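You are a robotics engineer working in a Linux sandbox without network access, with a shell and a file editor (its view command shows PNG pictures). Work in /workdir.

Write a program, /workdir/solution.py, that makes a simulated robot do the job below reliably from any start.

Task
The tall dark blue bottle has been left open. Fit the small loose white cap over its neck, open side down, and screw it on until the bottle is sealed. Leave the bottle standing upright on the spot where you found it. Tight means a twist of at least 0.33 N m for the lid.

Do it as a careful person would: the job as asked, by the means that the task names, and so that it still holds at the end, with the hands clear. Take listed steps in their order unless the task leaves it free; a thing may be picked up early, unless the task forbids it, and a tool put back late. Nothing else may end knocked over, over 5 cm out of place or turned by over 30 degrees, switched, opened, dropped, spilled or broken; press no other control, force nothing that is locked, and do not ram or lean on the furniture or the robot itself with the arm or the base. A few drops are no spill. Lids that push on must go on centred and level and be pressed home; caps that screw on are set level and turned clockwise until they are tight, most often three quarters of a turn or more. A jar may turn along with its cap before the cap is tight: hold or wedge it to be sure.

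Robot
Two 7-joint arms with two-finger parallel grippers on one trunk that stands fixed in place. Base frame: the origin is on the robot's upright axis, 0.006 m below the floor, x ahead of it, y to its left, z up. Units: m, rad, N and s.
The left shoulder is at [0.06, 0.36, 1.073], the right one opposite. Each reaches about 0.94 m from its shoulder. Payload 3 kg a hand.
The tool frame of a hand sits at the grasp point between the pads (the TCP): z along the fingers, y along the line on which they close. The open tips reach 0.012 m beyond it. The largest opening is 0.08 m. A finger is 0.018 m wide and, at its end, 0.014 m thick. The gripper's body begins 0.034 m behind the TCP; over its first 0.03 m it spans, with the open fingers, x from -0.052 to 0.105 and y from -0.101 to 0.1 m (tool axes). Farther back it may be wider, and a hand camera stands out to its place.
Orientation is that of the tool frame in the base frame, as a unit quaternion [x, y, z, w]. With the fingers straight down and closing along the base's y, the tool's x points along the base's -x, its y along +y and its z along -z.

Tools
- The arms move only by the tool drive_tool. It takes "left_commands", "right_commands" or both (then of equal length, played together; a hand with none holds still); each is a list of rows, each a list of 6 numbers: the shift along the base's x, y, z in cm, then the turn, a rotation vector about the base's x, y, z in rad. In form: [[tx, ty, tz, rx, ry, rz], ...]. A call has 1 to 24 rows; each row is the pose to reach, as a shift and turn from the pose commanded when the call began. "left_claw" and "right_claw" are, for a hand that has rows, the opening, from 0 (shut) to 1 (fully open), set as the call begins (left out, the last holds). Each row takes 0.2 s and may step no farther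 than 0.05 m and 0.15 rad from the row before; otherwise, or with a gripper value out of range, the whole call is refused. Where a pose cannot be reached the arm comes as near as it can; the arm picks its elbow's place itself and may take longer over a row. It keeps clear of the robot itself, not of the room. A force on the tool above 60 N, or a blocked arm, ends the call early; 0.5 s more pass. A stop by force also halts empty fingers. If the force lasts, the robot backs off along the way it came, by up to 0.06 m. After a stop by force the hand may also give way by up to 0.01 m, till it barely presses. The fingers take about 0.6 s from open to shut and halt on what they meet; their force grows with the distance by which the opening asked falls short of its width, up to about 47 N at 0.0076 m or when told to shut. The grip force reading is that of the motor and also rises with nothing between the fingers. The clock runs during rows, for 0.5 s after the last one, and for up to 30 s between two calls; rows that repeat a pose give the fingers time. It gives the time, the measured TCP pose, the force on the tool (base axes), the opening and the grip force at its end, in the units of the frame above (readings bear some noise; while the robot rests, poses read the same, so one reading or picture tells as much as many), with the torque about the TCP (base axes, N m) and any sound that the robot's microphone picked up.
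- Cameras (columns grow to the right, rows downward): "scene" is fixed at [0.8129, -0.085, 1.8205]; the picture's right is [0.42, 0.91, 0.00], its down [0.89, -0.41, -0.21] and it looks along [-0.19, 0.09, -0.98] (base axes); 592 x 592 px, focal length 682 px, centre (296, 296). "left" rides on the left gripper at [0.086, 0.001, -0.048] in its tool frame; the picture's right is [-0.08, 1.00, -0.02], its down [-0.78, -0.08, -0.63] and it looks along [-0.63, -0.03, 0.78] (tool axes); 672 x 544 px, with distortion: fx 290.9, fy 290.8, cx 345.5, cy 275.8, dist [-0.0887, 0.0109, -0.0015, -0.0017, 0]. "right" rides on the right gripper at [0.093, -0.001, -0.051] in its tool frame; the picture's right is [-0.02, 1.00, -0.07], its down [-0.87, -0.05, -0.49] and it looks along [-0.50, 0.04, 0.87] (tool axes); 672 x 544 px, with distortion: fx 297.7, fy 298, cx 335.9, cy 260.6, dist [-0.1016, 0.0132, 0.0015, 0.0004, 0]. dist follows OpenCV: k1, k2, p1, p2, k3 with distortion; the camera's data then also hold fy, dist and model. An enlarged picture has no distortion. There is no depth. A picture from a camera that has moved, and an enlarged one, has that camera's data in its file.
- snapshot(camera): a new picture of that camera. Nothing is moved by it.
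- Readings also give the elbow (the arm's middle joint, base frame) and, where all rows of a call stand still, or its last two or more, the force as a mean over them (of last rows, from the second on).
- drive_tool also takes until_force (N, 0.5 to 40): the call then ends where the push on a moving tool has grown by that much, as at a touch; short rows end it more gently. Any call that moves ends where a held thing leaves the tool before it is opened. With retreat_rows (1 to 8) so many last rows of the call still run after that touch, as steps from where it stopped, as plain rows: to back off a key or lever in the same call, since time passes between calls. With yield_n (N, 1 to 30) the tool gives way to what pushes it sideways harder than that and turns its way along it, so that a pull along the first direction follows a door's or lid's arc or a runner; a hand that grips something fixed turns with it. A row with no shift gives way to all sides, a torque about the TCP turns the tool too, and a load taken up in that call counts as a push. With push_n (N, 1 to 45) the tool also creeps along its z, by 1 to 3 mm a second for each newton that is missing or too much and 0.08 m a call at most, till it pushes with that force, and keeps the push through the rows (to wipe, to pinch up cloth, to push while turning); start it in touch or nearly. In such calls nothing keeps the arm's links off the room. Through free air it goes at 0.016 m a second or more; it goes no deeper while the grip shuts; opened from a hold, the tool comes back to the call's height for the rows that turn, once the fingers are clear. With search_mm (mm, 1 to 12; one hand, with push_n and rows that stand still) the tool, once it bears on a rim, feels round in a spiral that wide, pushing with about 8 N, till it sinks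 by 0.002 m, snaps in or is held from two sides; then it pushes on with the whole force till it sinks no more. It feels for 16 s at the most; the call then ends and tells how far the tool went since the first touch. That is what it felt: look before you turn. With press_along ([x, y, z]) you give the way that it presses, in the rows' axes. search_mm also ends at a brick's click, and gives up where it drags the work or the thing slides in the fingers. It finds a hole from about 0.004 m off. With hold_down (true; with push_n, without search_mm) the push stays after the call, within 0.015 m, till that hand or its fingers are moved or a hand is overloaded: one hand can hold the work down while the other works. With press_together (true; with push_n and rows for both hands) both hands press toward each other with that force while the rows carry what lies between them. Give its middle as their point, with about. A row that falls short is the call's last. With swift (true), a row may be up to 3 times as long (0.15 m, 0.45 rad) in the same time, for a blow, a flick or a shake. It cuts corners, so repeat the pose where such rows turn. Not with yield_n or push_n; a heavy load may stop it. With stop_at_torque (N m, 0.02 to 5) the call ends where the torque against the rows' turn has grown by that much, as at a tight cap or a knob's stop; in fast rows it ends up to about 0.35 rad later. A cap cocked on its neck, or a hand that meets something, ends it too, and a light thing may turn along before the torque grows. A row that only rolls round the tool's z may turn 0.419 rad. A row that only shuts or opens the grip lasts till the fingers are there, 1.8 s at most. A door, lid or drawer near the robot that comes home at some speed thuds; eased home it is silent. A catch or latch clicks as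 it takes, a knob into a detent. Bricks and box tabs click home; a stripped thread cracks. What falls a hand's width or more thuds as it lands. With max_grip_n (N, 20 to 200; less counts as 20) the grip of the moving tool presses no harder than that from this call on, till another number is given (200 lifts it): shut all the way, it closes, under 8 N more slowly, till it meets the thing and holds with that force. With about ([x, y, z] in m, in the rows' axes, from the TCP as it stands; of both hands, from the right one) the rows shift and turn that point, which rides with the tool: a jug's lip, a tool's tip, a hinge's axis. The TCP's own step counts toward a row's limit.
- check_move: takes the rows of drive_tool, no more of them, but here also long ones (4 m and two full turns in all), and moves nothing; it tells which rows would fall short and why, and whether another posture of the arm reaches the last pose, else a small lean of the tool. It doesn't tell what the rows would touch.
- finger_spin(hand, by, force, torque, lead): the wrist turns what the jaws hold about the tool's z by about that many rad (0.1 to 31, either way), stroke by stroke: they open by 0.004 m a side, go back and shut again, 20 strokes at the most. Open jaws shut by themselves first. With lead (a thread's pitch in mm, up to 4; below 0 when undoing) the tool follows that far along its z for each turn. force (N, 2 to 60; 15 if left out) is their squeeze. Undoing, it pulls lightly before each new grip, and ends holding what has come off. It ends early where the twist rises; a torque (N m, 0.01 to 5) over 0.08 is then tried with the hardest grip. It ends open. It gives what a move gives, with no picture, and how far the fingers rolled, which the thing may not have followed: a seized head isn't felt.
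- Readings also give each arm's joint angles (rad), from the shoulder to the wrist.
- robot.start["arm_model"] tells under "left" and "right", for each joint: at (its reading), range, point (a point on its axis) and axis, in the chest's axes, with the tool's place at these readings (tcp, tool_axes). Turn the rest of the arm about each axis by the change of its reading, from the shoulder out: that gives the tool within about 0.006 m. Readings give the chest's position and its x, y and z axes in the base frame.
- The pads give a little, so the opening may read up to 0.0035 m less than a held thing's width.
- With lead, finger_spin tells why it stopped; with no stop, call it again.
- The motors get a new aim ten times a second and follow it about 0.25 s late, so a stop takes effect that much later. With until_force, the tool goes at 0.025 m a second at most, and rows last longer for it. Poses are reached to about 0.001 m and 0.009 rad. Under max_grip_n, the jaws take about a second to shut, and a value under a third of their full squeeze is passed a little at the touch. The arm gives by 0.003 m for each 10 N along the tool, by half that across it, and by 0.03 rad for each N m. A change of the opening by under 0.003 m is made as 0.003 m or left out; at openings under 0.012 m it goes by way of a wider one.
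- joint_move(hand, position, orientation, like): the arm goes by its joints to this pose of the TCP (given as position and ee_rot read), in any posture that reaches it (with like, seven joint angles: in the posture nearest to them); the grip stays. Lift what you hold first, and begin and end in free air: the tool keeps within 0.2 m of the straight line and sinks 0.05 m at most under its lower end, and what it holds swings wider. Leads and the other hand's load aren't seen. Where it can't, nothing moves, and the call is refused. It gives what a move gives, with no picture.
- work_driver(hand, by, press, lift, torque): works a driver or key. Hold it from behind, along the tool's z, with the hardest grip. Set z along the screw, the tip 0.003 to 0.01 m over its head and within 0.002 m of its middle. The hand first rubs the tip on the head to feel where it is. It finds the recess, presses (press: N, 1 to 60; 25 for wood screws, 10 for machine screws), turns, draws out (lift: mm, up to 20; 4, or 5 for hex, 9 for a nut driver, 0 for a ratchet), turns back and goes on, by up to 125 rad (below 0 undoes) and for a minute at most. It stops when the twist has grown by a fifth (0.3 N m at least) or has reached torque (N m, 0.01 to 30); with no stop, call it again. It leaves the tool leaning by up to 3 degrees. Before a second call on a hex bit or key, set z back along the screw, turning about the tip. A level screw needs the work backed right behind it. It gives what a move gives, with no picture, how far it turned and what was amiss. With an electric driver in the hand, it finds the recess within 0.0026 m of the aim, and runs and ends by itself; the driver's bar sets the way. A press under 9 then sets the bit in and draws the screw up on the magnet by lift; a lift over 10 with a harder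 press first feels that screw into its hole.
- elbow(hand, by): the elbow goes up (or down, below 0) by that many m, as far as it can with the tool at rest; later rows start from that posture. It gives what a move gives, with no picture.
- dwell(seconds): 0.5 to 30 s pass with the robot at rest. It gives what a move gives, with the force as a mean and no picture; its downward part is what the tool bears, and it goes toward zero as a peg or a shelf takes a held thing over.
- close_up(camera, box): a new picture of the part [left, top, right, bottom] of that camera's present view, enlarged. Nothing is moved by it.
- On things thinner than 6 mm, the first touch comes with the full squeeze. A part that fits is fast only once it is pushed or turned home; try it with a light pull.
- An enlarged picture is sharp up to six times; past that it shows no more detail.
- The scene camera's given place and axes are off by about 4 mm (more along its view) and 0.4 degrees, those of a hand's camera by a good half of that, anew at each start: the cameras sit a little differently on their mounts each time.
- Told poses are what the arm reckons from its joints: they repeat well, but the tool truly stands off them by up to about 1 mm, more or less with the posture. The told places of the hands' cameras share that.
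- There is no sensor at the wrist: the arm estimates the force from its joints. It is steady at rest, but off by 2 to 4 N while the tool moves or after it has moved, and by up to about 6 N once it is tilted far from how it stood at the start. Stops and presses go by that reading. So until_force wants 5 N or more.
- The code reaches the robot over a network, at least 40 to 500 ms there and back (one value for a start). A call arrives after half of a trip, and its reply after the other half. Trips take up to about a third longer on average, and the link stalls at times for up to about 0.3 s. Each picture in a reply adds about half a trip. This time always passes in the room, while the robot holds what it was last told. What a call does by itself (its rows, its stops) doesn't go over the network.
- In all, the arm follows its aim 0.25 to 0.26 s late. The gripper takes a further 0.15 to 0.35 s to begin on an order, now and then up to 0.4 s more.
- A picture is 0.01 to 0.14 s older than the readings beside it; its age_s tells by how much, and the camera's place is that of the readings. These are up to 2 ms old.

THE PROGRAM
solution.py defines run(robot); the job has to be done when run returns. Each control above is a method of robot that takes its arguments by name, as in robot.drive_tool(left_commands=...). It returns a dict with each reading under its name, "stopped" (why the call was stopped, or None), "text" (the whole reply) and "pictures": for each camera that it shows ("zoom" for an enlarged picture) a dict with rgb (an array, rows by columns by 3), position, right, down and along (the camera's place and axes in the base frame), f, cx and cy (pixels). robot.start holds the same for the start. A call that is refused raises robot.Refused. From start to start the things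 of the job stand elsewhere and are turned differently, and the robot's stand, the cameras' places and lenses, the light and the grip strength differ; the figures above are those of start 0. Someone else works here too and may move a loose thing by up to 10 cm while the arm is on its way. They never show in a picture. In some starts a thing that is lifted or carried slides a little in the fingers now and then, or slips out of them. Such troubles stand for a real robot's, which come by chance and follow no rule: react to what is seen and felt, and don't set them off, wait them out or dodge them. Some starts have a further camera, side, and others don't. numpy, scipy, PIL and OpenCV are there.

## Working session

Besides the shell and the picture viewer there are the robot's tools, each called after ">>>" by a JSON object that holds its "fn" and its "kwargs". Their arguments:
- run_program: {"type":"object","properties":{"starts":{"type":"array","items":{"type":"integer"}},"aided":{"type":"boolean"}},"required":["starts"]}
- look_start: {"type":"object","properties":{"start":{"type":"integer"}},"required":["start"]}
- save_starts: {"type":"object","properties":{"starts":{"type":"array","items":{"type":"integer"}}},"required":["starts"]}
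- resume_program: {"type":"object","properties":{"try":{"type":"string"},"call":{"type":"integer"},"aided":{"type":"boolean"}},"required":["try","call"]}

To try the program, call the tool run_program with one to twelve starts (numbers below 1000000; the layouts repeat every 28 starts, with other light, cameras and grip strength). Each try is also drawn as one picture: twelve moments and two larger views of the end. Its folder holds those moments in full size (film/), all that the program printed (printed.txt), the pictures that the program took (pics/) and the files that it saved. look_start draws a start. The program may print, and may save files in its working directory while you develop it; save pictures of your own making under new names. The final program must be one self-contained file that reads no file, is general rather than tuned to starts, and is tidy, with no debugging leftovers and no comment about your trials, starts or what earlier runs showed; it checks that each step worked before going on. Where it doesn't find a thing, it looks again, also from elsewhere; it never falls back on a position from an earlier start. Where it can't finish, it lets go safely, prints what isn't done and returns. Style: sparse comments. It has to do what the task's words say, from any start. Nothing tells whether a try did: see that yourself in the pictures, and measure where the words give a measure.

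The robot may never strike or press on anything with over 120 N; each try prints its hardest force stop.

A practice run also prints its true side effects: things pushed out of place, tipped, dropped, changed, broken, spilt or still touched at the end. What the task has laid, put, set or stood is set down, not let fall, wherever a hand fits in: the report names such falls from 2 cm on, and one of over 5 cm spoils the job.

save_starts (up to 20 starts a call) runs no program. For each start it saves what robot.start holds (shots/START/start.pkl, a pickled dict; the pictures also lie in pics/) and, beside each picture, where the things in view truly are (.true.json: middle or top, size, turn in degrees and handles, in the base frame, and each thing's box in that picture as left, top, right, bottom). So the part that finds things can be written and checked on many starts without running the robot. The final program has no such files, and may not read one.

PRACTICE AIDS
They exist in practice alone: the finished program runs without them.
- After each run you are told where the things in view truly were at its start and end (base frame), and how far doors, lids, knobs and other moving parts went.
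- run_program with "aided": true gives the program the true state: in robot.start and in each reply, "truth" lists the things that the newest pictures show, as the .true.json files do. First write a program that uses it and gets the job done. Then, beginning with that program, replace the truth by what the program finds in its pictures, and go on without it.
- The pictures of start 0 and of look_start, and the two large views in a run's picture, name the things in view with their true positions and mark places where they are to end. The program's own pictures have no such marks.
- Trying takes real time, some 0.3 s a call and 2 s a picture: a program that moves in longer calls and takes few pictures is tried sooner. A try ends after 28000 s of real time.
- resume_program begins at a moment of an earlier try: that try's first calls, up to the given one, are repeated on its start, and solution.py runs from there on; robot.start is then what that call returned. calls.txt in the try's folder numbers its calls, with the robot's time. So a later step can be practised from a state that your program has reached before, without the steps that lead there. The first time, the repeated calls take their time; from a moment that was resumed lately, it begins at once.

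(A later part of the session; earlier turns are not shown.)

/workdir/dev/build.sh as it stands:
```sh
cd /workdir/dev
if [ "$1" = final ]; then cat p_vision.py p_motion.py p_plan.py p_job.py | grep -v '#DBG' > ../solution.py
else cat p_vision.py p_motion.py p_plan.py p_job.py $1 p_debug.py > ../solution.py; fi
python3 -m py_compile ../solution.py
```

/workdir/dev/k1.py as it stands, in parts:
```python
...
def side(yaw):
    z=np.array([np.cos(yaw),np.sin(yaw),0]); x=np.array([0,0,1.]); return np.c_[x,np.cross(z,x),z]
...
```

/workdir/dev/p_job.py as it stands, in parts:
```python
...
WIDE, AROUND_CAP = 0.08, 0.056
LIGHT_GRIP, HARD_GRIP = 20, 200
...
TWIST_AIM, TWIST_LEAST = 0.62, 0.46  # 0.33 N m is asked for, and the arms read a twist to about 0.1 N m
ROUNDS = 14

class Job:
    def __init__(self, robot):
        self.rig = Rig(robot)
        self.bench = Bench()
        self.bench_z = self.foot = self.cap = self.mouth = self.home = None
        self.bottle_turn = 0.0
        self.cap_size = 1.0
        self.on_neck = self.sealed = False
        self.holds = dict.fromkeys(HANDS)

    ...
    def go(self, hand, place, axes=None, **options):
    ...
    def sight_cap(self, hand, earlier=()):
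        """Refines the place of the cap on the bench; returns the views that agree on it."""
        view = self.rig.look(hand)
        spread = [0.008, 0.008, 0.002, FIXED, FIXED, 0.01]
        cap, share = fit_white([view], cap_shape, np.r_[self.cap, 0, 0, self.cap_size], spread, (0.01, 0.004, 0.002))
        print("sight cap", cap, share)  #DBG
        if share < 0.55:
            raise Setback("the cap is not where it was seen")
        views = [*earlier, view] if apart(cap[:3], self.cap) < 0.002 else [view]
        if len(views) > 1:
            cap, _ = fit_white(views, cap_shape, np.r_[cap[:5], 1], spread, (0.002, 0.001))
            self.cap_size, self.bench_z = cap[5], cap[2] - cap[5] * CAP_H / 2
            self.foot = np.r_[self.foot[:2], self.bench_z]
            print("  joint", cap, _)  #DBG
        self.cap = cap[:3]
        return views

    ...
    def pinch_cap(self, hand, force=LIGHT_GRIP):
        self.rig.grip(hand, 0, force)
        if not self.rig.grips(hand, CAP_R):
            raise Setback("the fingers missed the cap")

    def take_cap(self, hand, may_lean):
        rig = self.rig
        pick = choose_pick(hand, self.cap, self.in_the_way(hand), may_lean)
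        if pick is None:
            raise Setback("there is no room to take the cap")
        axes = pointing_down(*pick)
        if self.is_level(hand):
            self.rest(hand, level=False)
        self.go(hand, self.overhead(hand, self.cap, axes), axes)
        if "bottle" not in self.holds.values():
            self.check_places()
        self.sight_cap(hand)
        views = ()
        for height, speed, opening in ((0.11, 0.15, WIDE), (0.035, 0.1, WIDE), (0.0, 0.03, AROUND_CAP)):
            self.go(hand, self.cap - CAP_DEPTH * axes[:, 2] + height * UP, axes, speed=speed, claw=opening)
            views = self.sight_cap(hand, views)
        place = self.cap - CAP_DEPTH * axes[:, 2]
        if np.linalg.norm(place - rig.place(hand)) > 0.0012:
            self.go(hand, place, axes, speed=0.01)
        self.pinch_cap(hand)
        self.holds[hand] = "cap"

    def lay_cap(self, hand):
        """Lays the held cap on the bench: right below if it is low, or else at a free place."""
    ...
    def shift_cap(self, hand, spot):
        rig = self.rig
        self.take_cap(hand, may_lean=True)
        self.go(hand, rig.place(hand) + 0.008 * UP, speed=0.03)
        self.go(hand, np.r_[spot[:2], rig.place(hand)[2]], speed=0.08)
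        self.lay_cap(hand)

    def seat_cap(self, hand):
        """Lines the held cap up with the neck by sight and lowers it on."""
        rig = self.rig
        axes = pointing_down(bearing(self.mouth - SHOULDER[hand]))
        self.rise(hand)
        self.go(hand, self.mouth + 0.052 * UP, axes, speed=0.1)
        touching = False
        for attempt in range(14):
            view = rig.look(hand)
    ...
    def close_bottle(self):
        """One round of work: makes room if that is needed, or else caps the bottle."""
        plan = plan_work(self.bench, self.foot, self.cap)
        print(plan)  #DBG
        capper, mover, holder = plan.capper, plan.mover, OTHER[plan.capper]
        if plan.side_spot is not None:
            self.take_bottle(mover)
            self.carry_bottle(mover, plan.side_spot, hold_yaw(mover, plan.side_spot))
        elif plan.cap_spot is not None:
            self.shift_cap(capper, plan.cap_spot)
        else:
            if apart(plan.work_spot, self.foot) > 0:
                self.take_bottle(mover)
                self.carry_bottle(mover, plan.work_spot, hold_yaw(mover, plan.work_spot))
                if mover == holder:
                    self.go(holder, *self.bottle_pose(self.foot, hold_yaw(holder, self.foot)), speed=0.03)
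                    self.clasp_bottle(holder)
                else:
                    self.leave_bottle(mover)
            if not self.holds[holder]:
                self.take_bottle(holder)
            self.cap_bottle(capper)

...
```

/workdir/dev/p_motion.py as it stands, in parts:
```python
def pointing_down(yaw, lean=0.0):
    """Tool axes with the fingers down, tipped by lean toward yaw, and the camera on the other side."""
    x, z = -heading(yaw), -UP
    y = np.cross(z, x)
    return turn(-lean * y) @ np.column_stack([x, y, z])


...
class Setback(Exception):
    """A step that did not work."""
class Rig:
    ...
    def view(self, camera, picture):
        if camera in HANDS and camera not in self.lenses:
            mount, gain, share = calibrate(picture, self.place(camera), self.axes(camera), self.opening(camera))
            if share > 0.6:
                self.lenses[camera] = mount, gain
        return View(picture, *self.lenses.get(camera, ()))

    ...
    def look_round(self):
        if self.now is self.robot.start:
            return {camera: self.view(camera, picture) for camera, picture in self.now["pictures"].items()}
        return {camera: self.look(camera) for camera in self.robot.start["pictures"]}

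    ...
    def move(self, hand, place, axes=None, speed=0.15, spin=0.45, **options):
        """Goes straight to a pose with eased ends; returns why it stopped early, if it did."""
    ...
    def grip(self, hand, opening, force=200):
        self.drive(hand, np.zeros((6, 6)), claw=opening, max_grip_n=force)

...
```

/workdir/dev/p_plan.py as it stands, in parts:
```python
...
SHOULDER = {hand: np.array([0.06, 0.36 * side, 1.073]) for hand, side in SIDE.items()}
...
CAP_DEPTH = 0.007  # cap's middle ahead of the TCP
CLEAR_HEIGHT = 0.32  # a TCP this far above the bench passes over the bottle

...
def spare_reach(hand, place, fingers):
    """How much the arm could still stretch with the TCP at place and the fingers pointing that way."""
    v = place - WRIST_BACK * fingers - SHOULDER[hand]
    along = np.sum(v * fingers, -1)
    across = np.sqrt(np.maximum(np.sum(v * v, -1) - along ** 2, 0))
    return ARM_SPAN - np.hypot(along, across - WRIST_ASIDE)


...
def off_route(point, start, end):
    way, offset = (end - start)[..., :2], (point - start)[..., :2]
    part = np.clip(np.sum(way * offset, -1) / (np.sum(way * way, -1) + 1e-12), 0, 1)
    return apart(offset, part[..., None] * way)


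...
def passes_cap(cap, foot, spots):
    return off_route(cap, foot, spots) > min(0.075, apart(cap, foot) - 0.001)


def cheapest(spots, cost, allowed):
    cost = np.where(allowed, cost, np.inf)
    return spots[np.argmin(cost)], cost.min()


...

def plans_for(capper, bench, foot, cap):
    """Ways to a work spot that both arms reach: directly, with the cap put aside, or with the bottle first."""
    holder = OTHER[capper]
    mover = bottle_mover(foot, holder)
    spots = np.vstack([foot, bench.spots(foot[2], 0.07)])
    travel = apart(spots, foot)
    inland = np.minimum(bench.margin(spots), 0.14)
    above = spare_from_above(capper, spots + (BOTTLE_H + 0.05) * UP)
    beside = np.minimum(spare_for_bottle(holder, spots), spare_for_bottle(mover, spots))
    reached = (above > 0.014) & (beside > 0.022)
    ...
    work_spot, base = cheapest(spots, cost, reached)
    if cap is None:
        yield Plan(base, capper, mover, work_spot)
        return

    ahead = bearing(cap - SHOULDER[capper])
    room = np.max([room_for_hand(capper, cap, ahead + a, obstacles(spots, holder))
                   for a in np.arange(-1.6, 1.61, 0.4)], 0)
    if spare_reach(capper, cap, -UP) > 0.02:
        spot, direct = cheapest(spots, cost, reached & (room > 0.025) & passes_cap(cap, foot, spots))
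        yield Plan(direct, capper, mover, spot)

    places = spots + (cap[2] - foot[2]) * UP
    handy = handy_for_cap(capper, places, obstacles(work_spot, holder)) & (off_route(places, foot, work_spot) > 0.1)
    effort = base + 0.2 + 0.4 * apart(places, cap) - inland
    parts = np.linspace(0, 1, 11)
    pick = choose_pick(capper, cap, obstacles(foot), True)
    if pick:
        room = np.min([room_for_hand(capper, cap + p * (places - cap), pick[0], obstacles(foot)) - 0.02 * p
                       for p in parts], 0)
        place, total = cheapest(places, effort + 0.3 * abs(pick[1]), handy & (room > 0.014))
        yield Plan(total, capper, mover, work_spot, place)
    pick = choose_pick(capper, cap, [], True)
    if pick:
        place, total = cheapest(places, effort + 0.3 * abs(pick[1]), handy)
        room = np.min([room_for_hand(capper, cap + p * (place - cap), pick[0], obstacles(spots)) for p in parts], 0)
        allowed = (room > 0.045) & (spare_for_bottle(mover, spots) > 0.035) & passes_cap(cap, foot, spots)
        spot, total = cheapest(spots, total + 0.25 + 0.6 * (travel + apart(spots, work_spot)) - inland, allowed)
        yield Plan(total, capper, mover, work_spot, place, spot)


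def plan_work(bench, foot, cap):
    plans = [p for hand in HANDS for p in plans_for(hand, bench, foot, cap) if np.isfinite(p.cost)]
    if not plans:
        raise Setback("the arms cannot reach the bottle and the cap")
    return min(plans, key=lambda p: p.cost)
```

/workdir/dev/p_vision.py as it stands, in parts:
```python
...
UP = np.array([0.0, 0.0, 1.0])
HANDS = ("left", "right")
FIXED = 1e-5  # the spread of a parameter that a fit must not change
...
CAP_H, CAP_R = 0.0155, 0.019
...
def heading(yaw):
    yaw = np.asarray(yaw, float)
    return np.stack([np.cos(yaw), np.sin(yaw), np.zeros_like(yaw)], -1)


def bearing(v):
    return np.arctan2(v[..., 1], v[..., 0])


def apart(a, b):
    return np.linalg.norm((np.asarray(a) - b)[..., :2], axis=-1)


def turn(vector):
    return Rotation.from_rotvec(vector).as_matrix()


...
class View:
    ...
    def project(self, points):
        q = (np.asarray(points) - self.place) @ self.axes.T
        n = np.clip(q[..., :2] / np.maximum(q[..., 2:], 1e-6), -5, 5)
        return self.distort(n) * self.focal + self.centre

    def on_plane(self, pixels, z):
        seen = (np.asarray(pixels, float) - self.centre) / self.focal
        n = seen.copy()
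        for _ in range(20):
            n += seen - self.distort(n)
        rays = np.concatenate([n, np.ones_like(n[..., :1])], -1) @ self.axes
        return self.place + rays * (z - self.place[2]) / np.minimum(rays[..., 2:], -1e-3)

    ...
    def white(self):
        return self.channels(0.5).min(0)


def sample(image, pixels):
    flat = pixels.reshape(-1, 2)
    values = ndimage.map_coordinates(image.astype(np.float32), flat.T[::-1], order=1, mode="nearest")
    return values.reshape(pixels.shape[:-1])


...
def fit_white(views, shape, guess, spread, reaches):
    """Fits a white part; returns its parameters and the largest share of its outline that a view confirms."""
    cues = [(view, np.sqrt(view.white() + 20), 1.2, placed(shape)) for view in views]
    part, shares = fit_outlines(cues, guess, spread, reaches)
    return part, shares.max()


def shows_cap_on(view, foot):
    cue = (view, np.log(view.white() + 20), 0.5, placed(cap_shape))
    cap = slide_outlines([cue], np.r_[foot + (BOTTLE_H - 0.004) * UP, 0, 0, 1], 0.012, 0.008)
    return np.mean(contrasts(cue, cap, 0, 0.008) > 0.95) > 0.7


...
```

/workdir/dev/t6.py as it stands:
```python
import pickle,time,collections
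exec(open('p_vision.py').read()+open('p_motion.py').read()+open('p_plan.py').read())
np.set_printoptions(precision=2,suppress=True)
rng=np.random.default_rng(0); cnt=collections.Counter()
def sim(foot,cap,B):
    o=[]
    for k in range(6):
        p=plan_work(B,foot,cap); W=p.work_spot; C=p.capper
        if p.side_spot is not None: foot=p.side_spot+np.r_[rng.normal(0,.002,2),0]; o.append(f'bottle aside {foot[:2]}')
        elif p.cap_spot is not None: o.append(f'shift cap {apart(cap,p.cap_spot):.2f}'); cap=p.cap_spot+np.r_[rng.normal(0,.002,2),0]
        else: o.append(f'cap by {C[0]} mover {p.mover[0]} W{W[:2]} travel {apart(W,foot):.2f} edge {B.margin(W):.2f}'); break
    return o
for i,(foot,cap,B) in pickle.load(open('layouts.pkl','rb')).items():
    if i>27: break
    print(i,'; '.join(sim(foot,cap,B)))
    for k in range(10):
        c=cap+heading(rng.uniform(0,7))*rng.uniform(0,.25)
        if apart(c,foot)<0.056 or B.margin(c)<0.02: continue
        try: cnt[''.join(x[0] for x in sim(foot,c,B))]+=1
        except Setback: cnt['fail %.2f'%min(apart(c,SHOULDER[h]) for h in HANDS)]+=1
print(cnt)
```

```bash
cd /workdir && python3 - <<'E'
import sys; sys.path.insert(0,'dev'); from ed import sub
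sub('p_vision.py',('''def shows_cap_on(''','''def fit_cap_on_edge(view, cap, bench_z):
    """The best fit of a cap that stands like a wheel: its middle, its axis and the share confirmed."""
    middle = view.on_plane(view.project(cap), bench_z + CAP_R)
    wheel, share = max((fit_white([view], cap_shape, np.r_[middle, np.pi / 2 * heading(yaw)[:2], 1],
                                  [0.01, 0.01, 0.002, 0.2, 0.2, FIXED], (0.014, 0.005, 0.002))
                        for yaw in np.arange(0, np.pi, np.pi / 6)), key=lambda fit: fit[1])
    axis = turn([wheel[3], wheel[4], 0]) @ UP
    return wheel[:3], heading(bearing(axis)), share * (abs(axis[2]) < 0.3)


def shows_hollow(view, cap):
    """An upturned cap is darker inside than on its rim."""
    ring = CAP_R * heading(np.linspace(0, 2 * np.pi, 24, endpoint=False))
    inside, rim = (np.median(sample(view.white(), view.project(cap + CAP_H / 2 * UP + r * ring))) for r in (0.6, 0.93))
    return inside < 0.75 * rim


def shows_cap_on('''))
sub('p_plan.py',
("CLEAR_HEIGHT = 0.32","ROCK_FROM, ROCK_TO = 0.45, -1.05  # the leans between which a hand at the cap clears the bench\nCLEAR_HEIGHT = 0.32"),
('''def plans_for(capper, bench, foot, cap):
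''','''def rocking_yaw(hand, cap, foot):
    """The hand dips sideways, away from the bottle."""
    ahead = bearing(cap - SHOULDER[hand])
    return ahead + np.where(ahead > bearing(foot - SHOULDER[hand]), np.pi / 2, -np.pi / 2)


def room_to_rock(hand, cap, foot):
    fingers = np.sin(ROCK_TO) * heading(rocking_yaw(hand, cap, foot)) - np.cos(ROCK_TO) * UP
    return np.minimum(off_route(foot, SHOULDER[hand], cap) - 0.24, spare_reach(hand, cap, fingers) - 0.015)


def plans_for(capper, bench, foot, cap, upturned):
'''),
("    if spare_reach(capper, cap, -UP) > 0.02:","    if spare_reach(capper, cap, -UP) > 0.02 and not upturned:"),
('''        place, total = cheapest(places, effort + 0.3 * abs(pick[1]), handy & (room > 0.014))
''','''        allowed = handy & (room > 0.014) & (not upturned or room_to_rock(capper, places, foot) > 0)
        place, total = cheapest(places, effort + 0.3 * abs(pick[1]), allowed)
'''),
('''        place, total = cheapest(places, effort + 0.3 * abs(pick[1]), handy)
''','''        allowed = handy & (not upturned or room_to_rock(capper, places, work_spot) > 0.01)
        place, total = cheapest(places, effort + 0.3 * abs(pick[1]), allowed)
'''),
('''& passes_cap(cap, foot, spots)
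        spot, total''','''& passes_cap(cap, foot, spots)
        allowed &= not upturned or room_to_rock(capper, place, spots) > 0.01
        spot, total'''),
('''def plan_work(bench, foot, cap):
    plans = [p for hand in HANDS for p in plans_for(hand, bench, foot, cap) if''','''def plan_work(bench, foot, cap, upturned):
    plans = [p for hand in HANDS for p in plans_for(hand, bench, foot, cap, upturned) if'''))
sub('p_job.py',
("ROUNDS = 14","ROUNDS = 20"),
("self.on_neck = self.sealed = False","self.upturned = self.on_neck = self.sealed = False"),
("plan_work(self.bench, self.foot, self.cap)","plan_work(self.bench, self.foot, self.cap, self.upturned)"),
('''        if share < 0.55:
            raise Setback("the cap is not where''','''        if share < 0.8:
            middle, axis, share_on_edge = fit_cap_on_edge(view, self.cap, self.bench_z)
            print("NOTE edge", share, middle, axis, share_on_edge)  #DBG
            if share_on_edge > 0.8:
                self.topple_cap(hand, middle, axis)
                raise Setback("the cap stood on its edge")
        if share < 0.55:
            raise Setback("the cap is not where'''),
('''            views = self.sight_cap(hand, views)
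''','''            views = self.sight_cap(hand, views)
        if shows_hollow(views[-1], self.cap) != self.upturned:
            self.upturned = not self.upturned
            raise Setback("the cap lies the other way up")
'''),
('''    def seat_cap(''','''    def topple_cap(self, hand, middle, axis):
        """Nudges a cap that stands on its edge over with the shut fingertips."""
        axis = axis if axis @ (middle - self.foot) > 0 else -axis
        beside = middle + 0.035 * axis + CAP_R * UP
        self.go(hand, beside + 0.05 * UP)
        self.rig.grip(hand, 0, LIGHT_GRIP)
        self.go(hand, beside, speed=0.04)
        self.go(hand, beside - 0.04 * axis, speed=0.015)

    def rock_cap(self, hand, yaw, depth, lean, heights):
        """Pinches the cap with the hand leaning one way, and sets it down with the hand leaning the other."""
        def pose(height, lean):
            axes = pointing_down(yaw, lean)
            return np.r_[self.cap[:2], self.bench_z + height] - depth * axes[:, 2], axes

        self.go(hand, *pose(heights[0], ROCK_FROM), speed=0.03, claw=AROUND_CAP)
        self.pinch_cap(hand)
        self.go(hand, *pose(0.028, ROCK_FROM), speed=0.03)
        self.go(hand, *pose(0.028, lean))
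        self.rig.move(hand, *pose(heights[1], lean), speed=0.008, until_force=8)
        self.rig.grip(hand, AROUND_CAP)

    def turn_cap_over(self, hand):
        """Rocks the upturned cap onto its edge, and from there onto its open side."""
        yaw = rocking_yaw(hand, self.cap, self.foot)
        for axes in (self.rig.axes(hand), pointing_down(bearing(self.cap - SHOULDER[hand])), pointing_down(yaw)):
            self.go(hand, self.cap + 0.045 * UP, axes, speed=0.05)
        self.sight_cap(hand)
        self.rock_cap(hand, yaw, 0.009, ROCK_TO, (CAP_H / 2, CAP_R))
        self.rig.look_round()  #DBG
        self.rock_cap(hand, yaw, 0.004, -0.8, (CAP_R, 0.013))
        self.rig.look_round()  #DBG
        self.upturned = False

    def seat_cap('''),
('''        self.go(hand, np.r_[spot[:2], rig.place(hand)[2]], speed=0.08)
        self.lay_cap(hand)
''','''        self.go(hand, rig.place(hand) + (spot - self.cap) * [1, 1, 0], speed=0.08)
        self.lay_cap(hand)
        self.cap = spot
'''),
('''            self.shift_cap(capper, plan.cap_spot)
''','''            self.shift_cap(capper, plan.cap_spot)
            if self.upturned:
                self.turn_cap_over(capper)
'''),
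)
sub('t6.py',("def sim(foot,cap,B):","def sim(foot,cap,B,up=False):"),("plan_work(B,foot,cap)","plan_work(B,foot,cap,up)"),("o.append(f'shift cap {apart(cap,p.cap_spot):.2f}');","o.append(f'shift cap {apart(cap,p.cap_spot):.2f} {p.cap_spot[:2]}'); up=False;"),
("    print(i,'; '.join(sim(foot,cap,B)))\n","    print(i,'; '.join(sim(foot,cap,B,True)))\n    foot=plan_work(B,foot,cap,False).work_spot\n"),
("c=cap+heading(rng.uniform(0,7))*rng.uniform(0,.25)","c=np.r_[foot[:2],cap[2]]+heading(rng.uniform(0,7))*rng.uniform(0,.3)"),("sim(foot,c,B))]","sim(foot,c,B,True))]"),
("cnt['fail %.2f'%min(apart(c,SHOULDER[h]) for h in HANDS)]","cnt['fail %d %.2f %.2f'%(i,min(apart(c,SHOULDER[h]) for h in HANDS),apart(c,foot))]"))
E
sh dev/build.sh; cd dev; python3 t6.py
```

```text
0 shift cap 0.35 [0.78 0.23]; cap by l mover r W[0.73 0.03] travel 0.23 edge 0.14
1 shift cap 0.15 [ 0.73 -0.25]; cap by r mover l W[ 0.74 -0.05] travel 0.14 edge 0.14
2 shift cap 0.19 [0.7  0.25]; cap by l mover r W[0.74 0.05] travel 0.07 edge 0.17
3 bottle aside [0.86 0.01]; shift cap 0.23 [ 0.76 -0.29]; cap by r mover l W[ 0.76 -0.09] travel 0.14 edge 0.14
4 shift cap 0.13 [ 0.72 -0.21]; cap by r mover l W[ 0.73 -0.02] travel 0.11 edge 0.14
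5 shift cap 0.34 [0.73 0.22]; cap by l mover r W[0.73 0.03] travel 0.18 edge 0.18
6 shift cap 0.18 [ 0.75 -0.24]; cap by r mover l W[ 0.74 -0.04] travel 0.14 edge 0.14
7 shift cap 0.18 [ 0.75 -0.32]; cap by r mover l W[ 0.77 -0.12] travel 0.22 edge 0.14
8 shift cap 0.27 [0.74 0.18]; cap by l mover r W[ 0.71 -0.01] travel 0.17 edge 0.14
9 shift cap 0.18 [0.72 0.2 ]; cap by l mover r W[0.72 0.01] travel 0.13 edge 0.14
10 shift cap 0.31 [0.77 0.29]; cap by l mover r W[0.76 0.09] travel 0.22 edge 0.14
11 shift cap 0.21 [ 0.76 -0.27]; cap by r mover l W[ 0.75 -0.07] travel 0.11 edge 0.14
12 bottle aside [0.88 0.05]; shift cap 0.26 [ 0.78 -0.27]; cap by r mover l W[ 0.75 -0.07] travel 0.18 edge 0.14
13 shift cap 0.03 [ 0.45 -0.57]; cap by r mover r W[ 0.61 -0.34] travel 0.24 edge 0.09
14 shift cap 0.20 [0.71 0.18]; cap by l mover r W[ 0.71 -0.01] travel 0.11 edge 0.14
15 shift cap 0.17 [ 0.72 -0.18]; cap by r mover l W[0.71 0.01] travel 0.17 edge 0.14
16 shift cap 0.19 [ 0.76 -0.2 ]; cap by r mover l W[0.72 0.  ] travel 0.17 edge 0.11
17 shift cap 0.19 [ 0.72 -0.26]; cap by r mover l W[ 0.75 -0.07] travel 0.09 edge 0.17
18 shift cap 0.26 [0.73 0.27]; cap by l mover r W[0.75 0.07] travel 0.12 edge 0.16
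19 shift cap 0.15 [ 0.71 -0.18]; cap by r mover l W[0.71 0.01] travel 0.22 edge 0.14
20 shift cap 0.31 [0.78 0.29]; cap by l mover r W[0.76 0.09] travel 0.21 edge 0.14
21 shift cap 0.21 [ 0.78 -0.25]; cap by r mover l W[ 0.74 -0.05] travel 0.19 edge 0.12
22 shift cap 0.01 [ 0.49 -0.47]; cap by r mover r W[ 0.62 -0.31] travel 0.32 edge 0.10
23 shift cap 0.10 [0.48 0.49]; cap by l mover l W[0.61 0.33] travel 0.33 edge 0.07
24 bottle aside [ 0.84 -0.  ]; shift cap 0.21 [ 0.73 -0.25]; cap by r mover l W[ 0.74 -0.05] travel 0.11 edge 0.17
25 shift cap 0.09 [ 0.71 -0.14]; cap by r mover l W[0.69 0.05] travel 0.08 edge 0.14
26 shift cap 0.21 [ 0.72 -0.32]; cap by r mover r W[ 0.77 -0.13] travel 0.13 edge 0.17
27 bottle aside [0.87 0.02]; shift cap 0.26 [ 0.77 -0.32]; cap by r mover l W[ 0.77 -0.12] travel 0.17 edge 0.14
Counter({'bsc': 89, 'sc': 62, 'fail 0 0.93 0.27': 1, 'fail 0 0.90 0.16': 1, 'fail 0 0.91 0.29': 1, 'fail 2 1.00 0.29': 1, 'fail 2 0.98 0.26': 1, 'fail 2 0.93 0.29': 1, 'fail 4 0.89 0.28': 1, 'fail 5 0.89 0.26': 1, 'fail 6 0.88 0.22': 1, 'fail 7 0.89 0.25': 1, 'fail 7 0.90 0.21': 1, 'fail 7 0.93 0.27': 1, 'fail 7 0.94 0.30': 1, 'fail 8 0.87 0.17': 1, 'fail 8 0.94 0.24': 1, 'fail 9 0.94 0.25': 1, 'fail 10 0.97 0.23': 1, 'fail 10 0.91 0.21': 1, 'fail 11 0.93 0.20': 1, 'fail 12 0.96 0.26': 1, 'fail 12 1.02 0.29': 1, 'fail 13 0.58 0.06': 1, 'fail 15 0.93 0.22': 1, 'fail 15 0.93 0.23': 1, 'fail 16 0.95 0.27': 1, 'fail 17 0.89 0.15': 1, 'fail 18 1.00 0.30': 1, 'fail 18 0.92 0.28': 1, 'fail 20 0.92 0.17': 1, 'fail 20 0.88 0.27': 1, 'fail 21 0.92 0.19': 1, 'fail 21 0.89 0.16': 1, 'fail 21 0.94 0.20': 1, 'fail 21 0.88 0.16': 1, 'fail 23 0.68 0.08': 1, 'fail 24 0.87 0.25': 1, 'fail 25 0.87 0.28': 1, 'fail 26 0.88 0.15': 1, 'fail 27 0.91 0.17': 1})
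```

>>> {"fn": "resume_program", "kwargs": {"try": "012_start1", "call": 54, "aided": true}}

```text
start 1: the program ran to its end; ended at 695 s after 313 calls; force stops 0; side effects: thinner bottle was pushed out of place; picture: runs/014_start1/film.png
truly, at the start (base frame, m): release agent bottle middle [0.866, 0.015, 0.877], turned 136.0 degrees
truly, at the end (base frame, m): release agent bottle middle [0.683, 0.055, 0.877], turned 131.0 degrees
Setback: the cap lies the other way up
Setback: the right hand did not get there: stopped in row 8 (right hand): the held thing left the tool; the commanded pose is now the measured one
Setback: the right hand did not get there: stopped in row 4 (right hand): the held thing left the tool; the commanded pose is now the measured one
Setback: the right hand did not get there: stopped in row 15 (right hand): the held thing left the tool; the commanded pose is now the measured one
sunk 0.009 2
NOTE stroke 200 [0.22 0.34 0.45 0.44 0.52 0.47 0.54 0.55 0.66] idle 0.11
NOTE depth 12.5 lean 0.5
Done: the cap is tight and the bottle stands where it was found.
cpu 19.9
```

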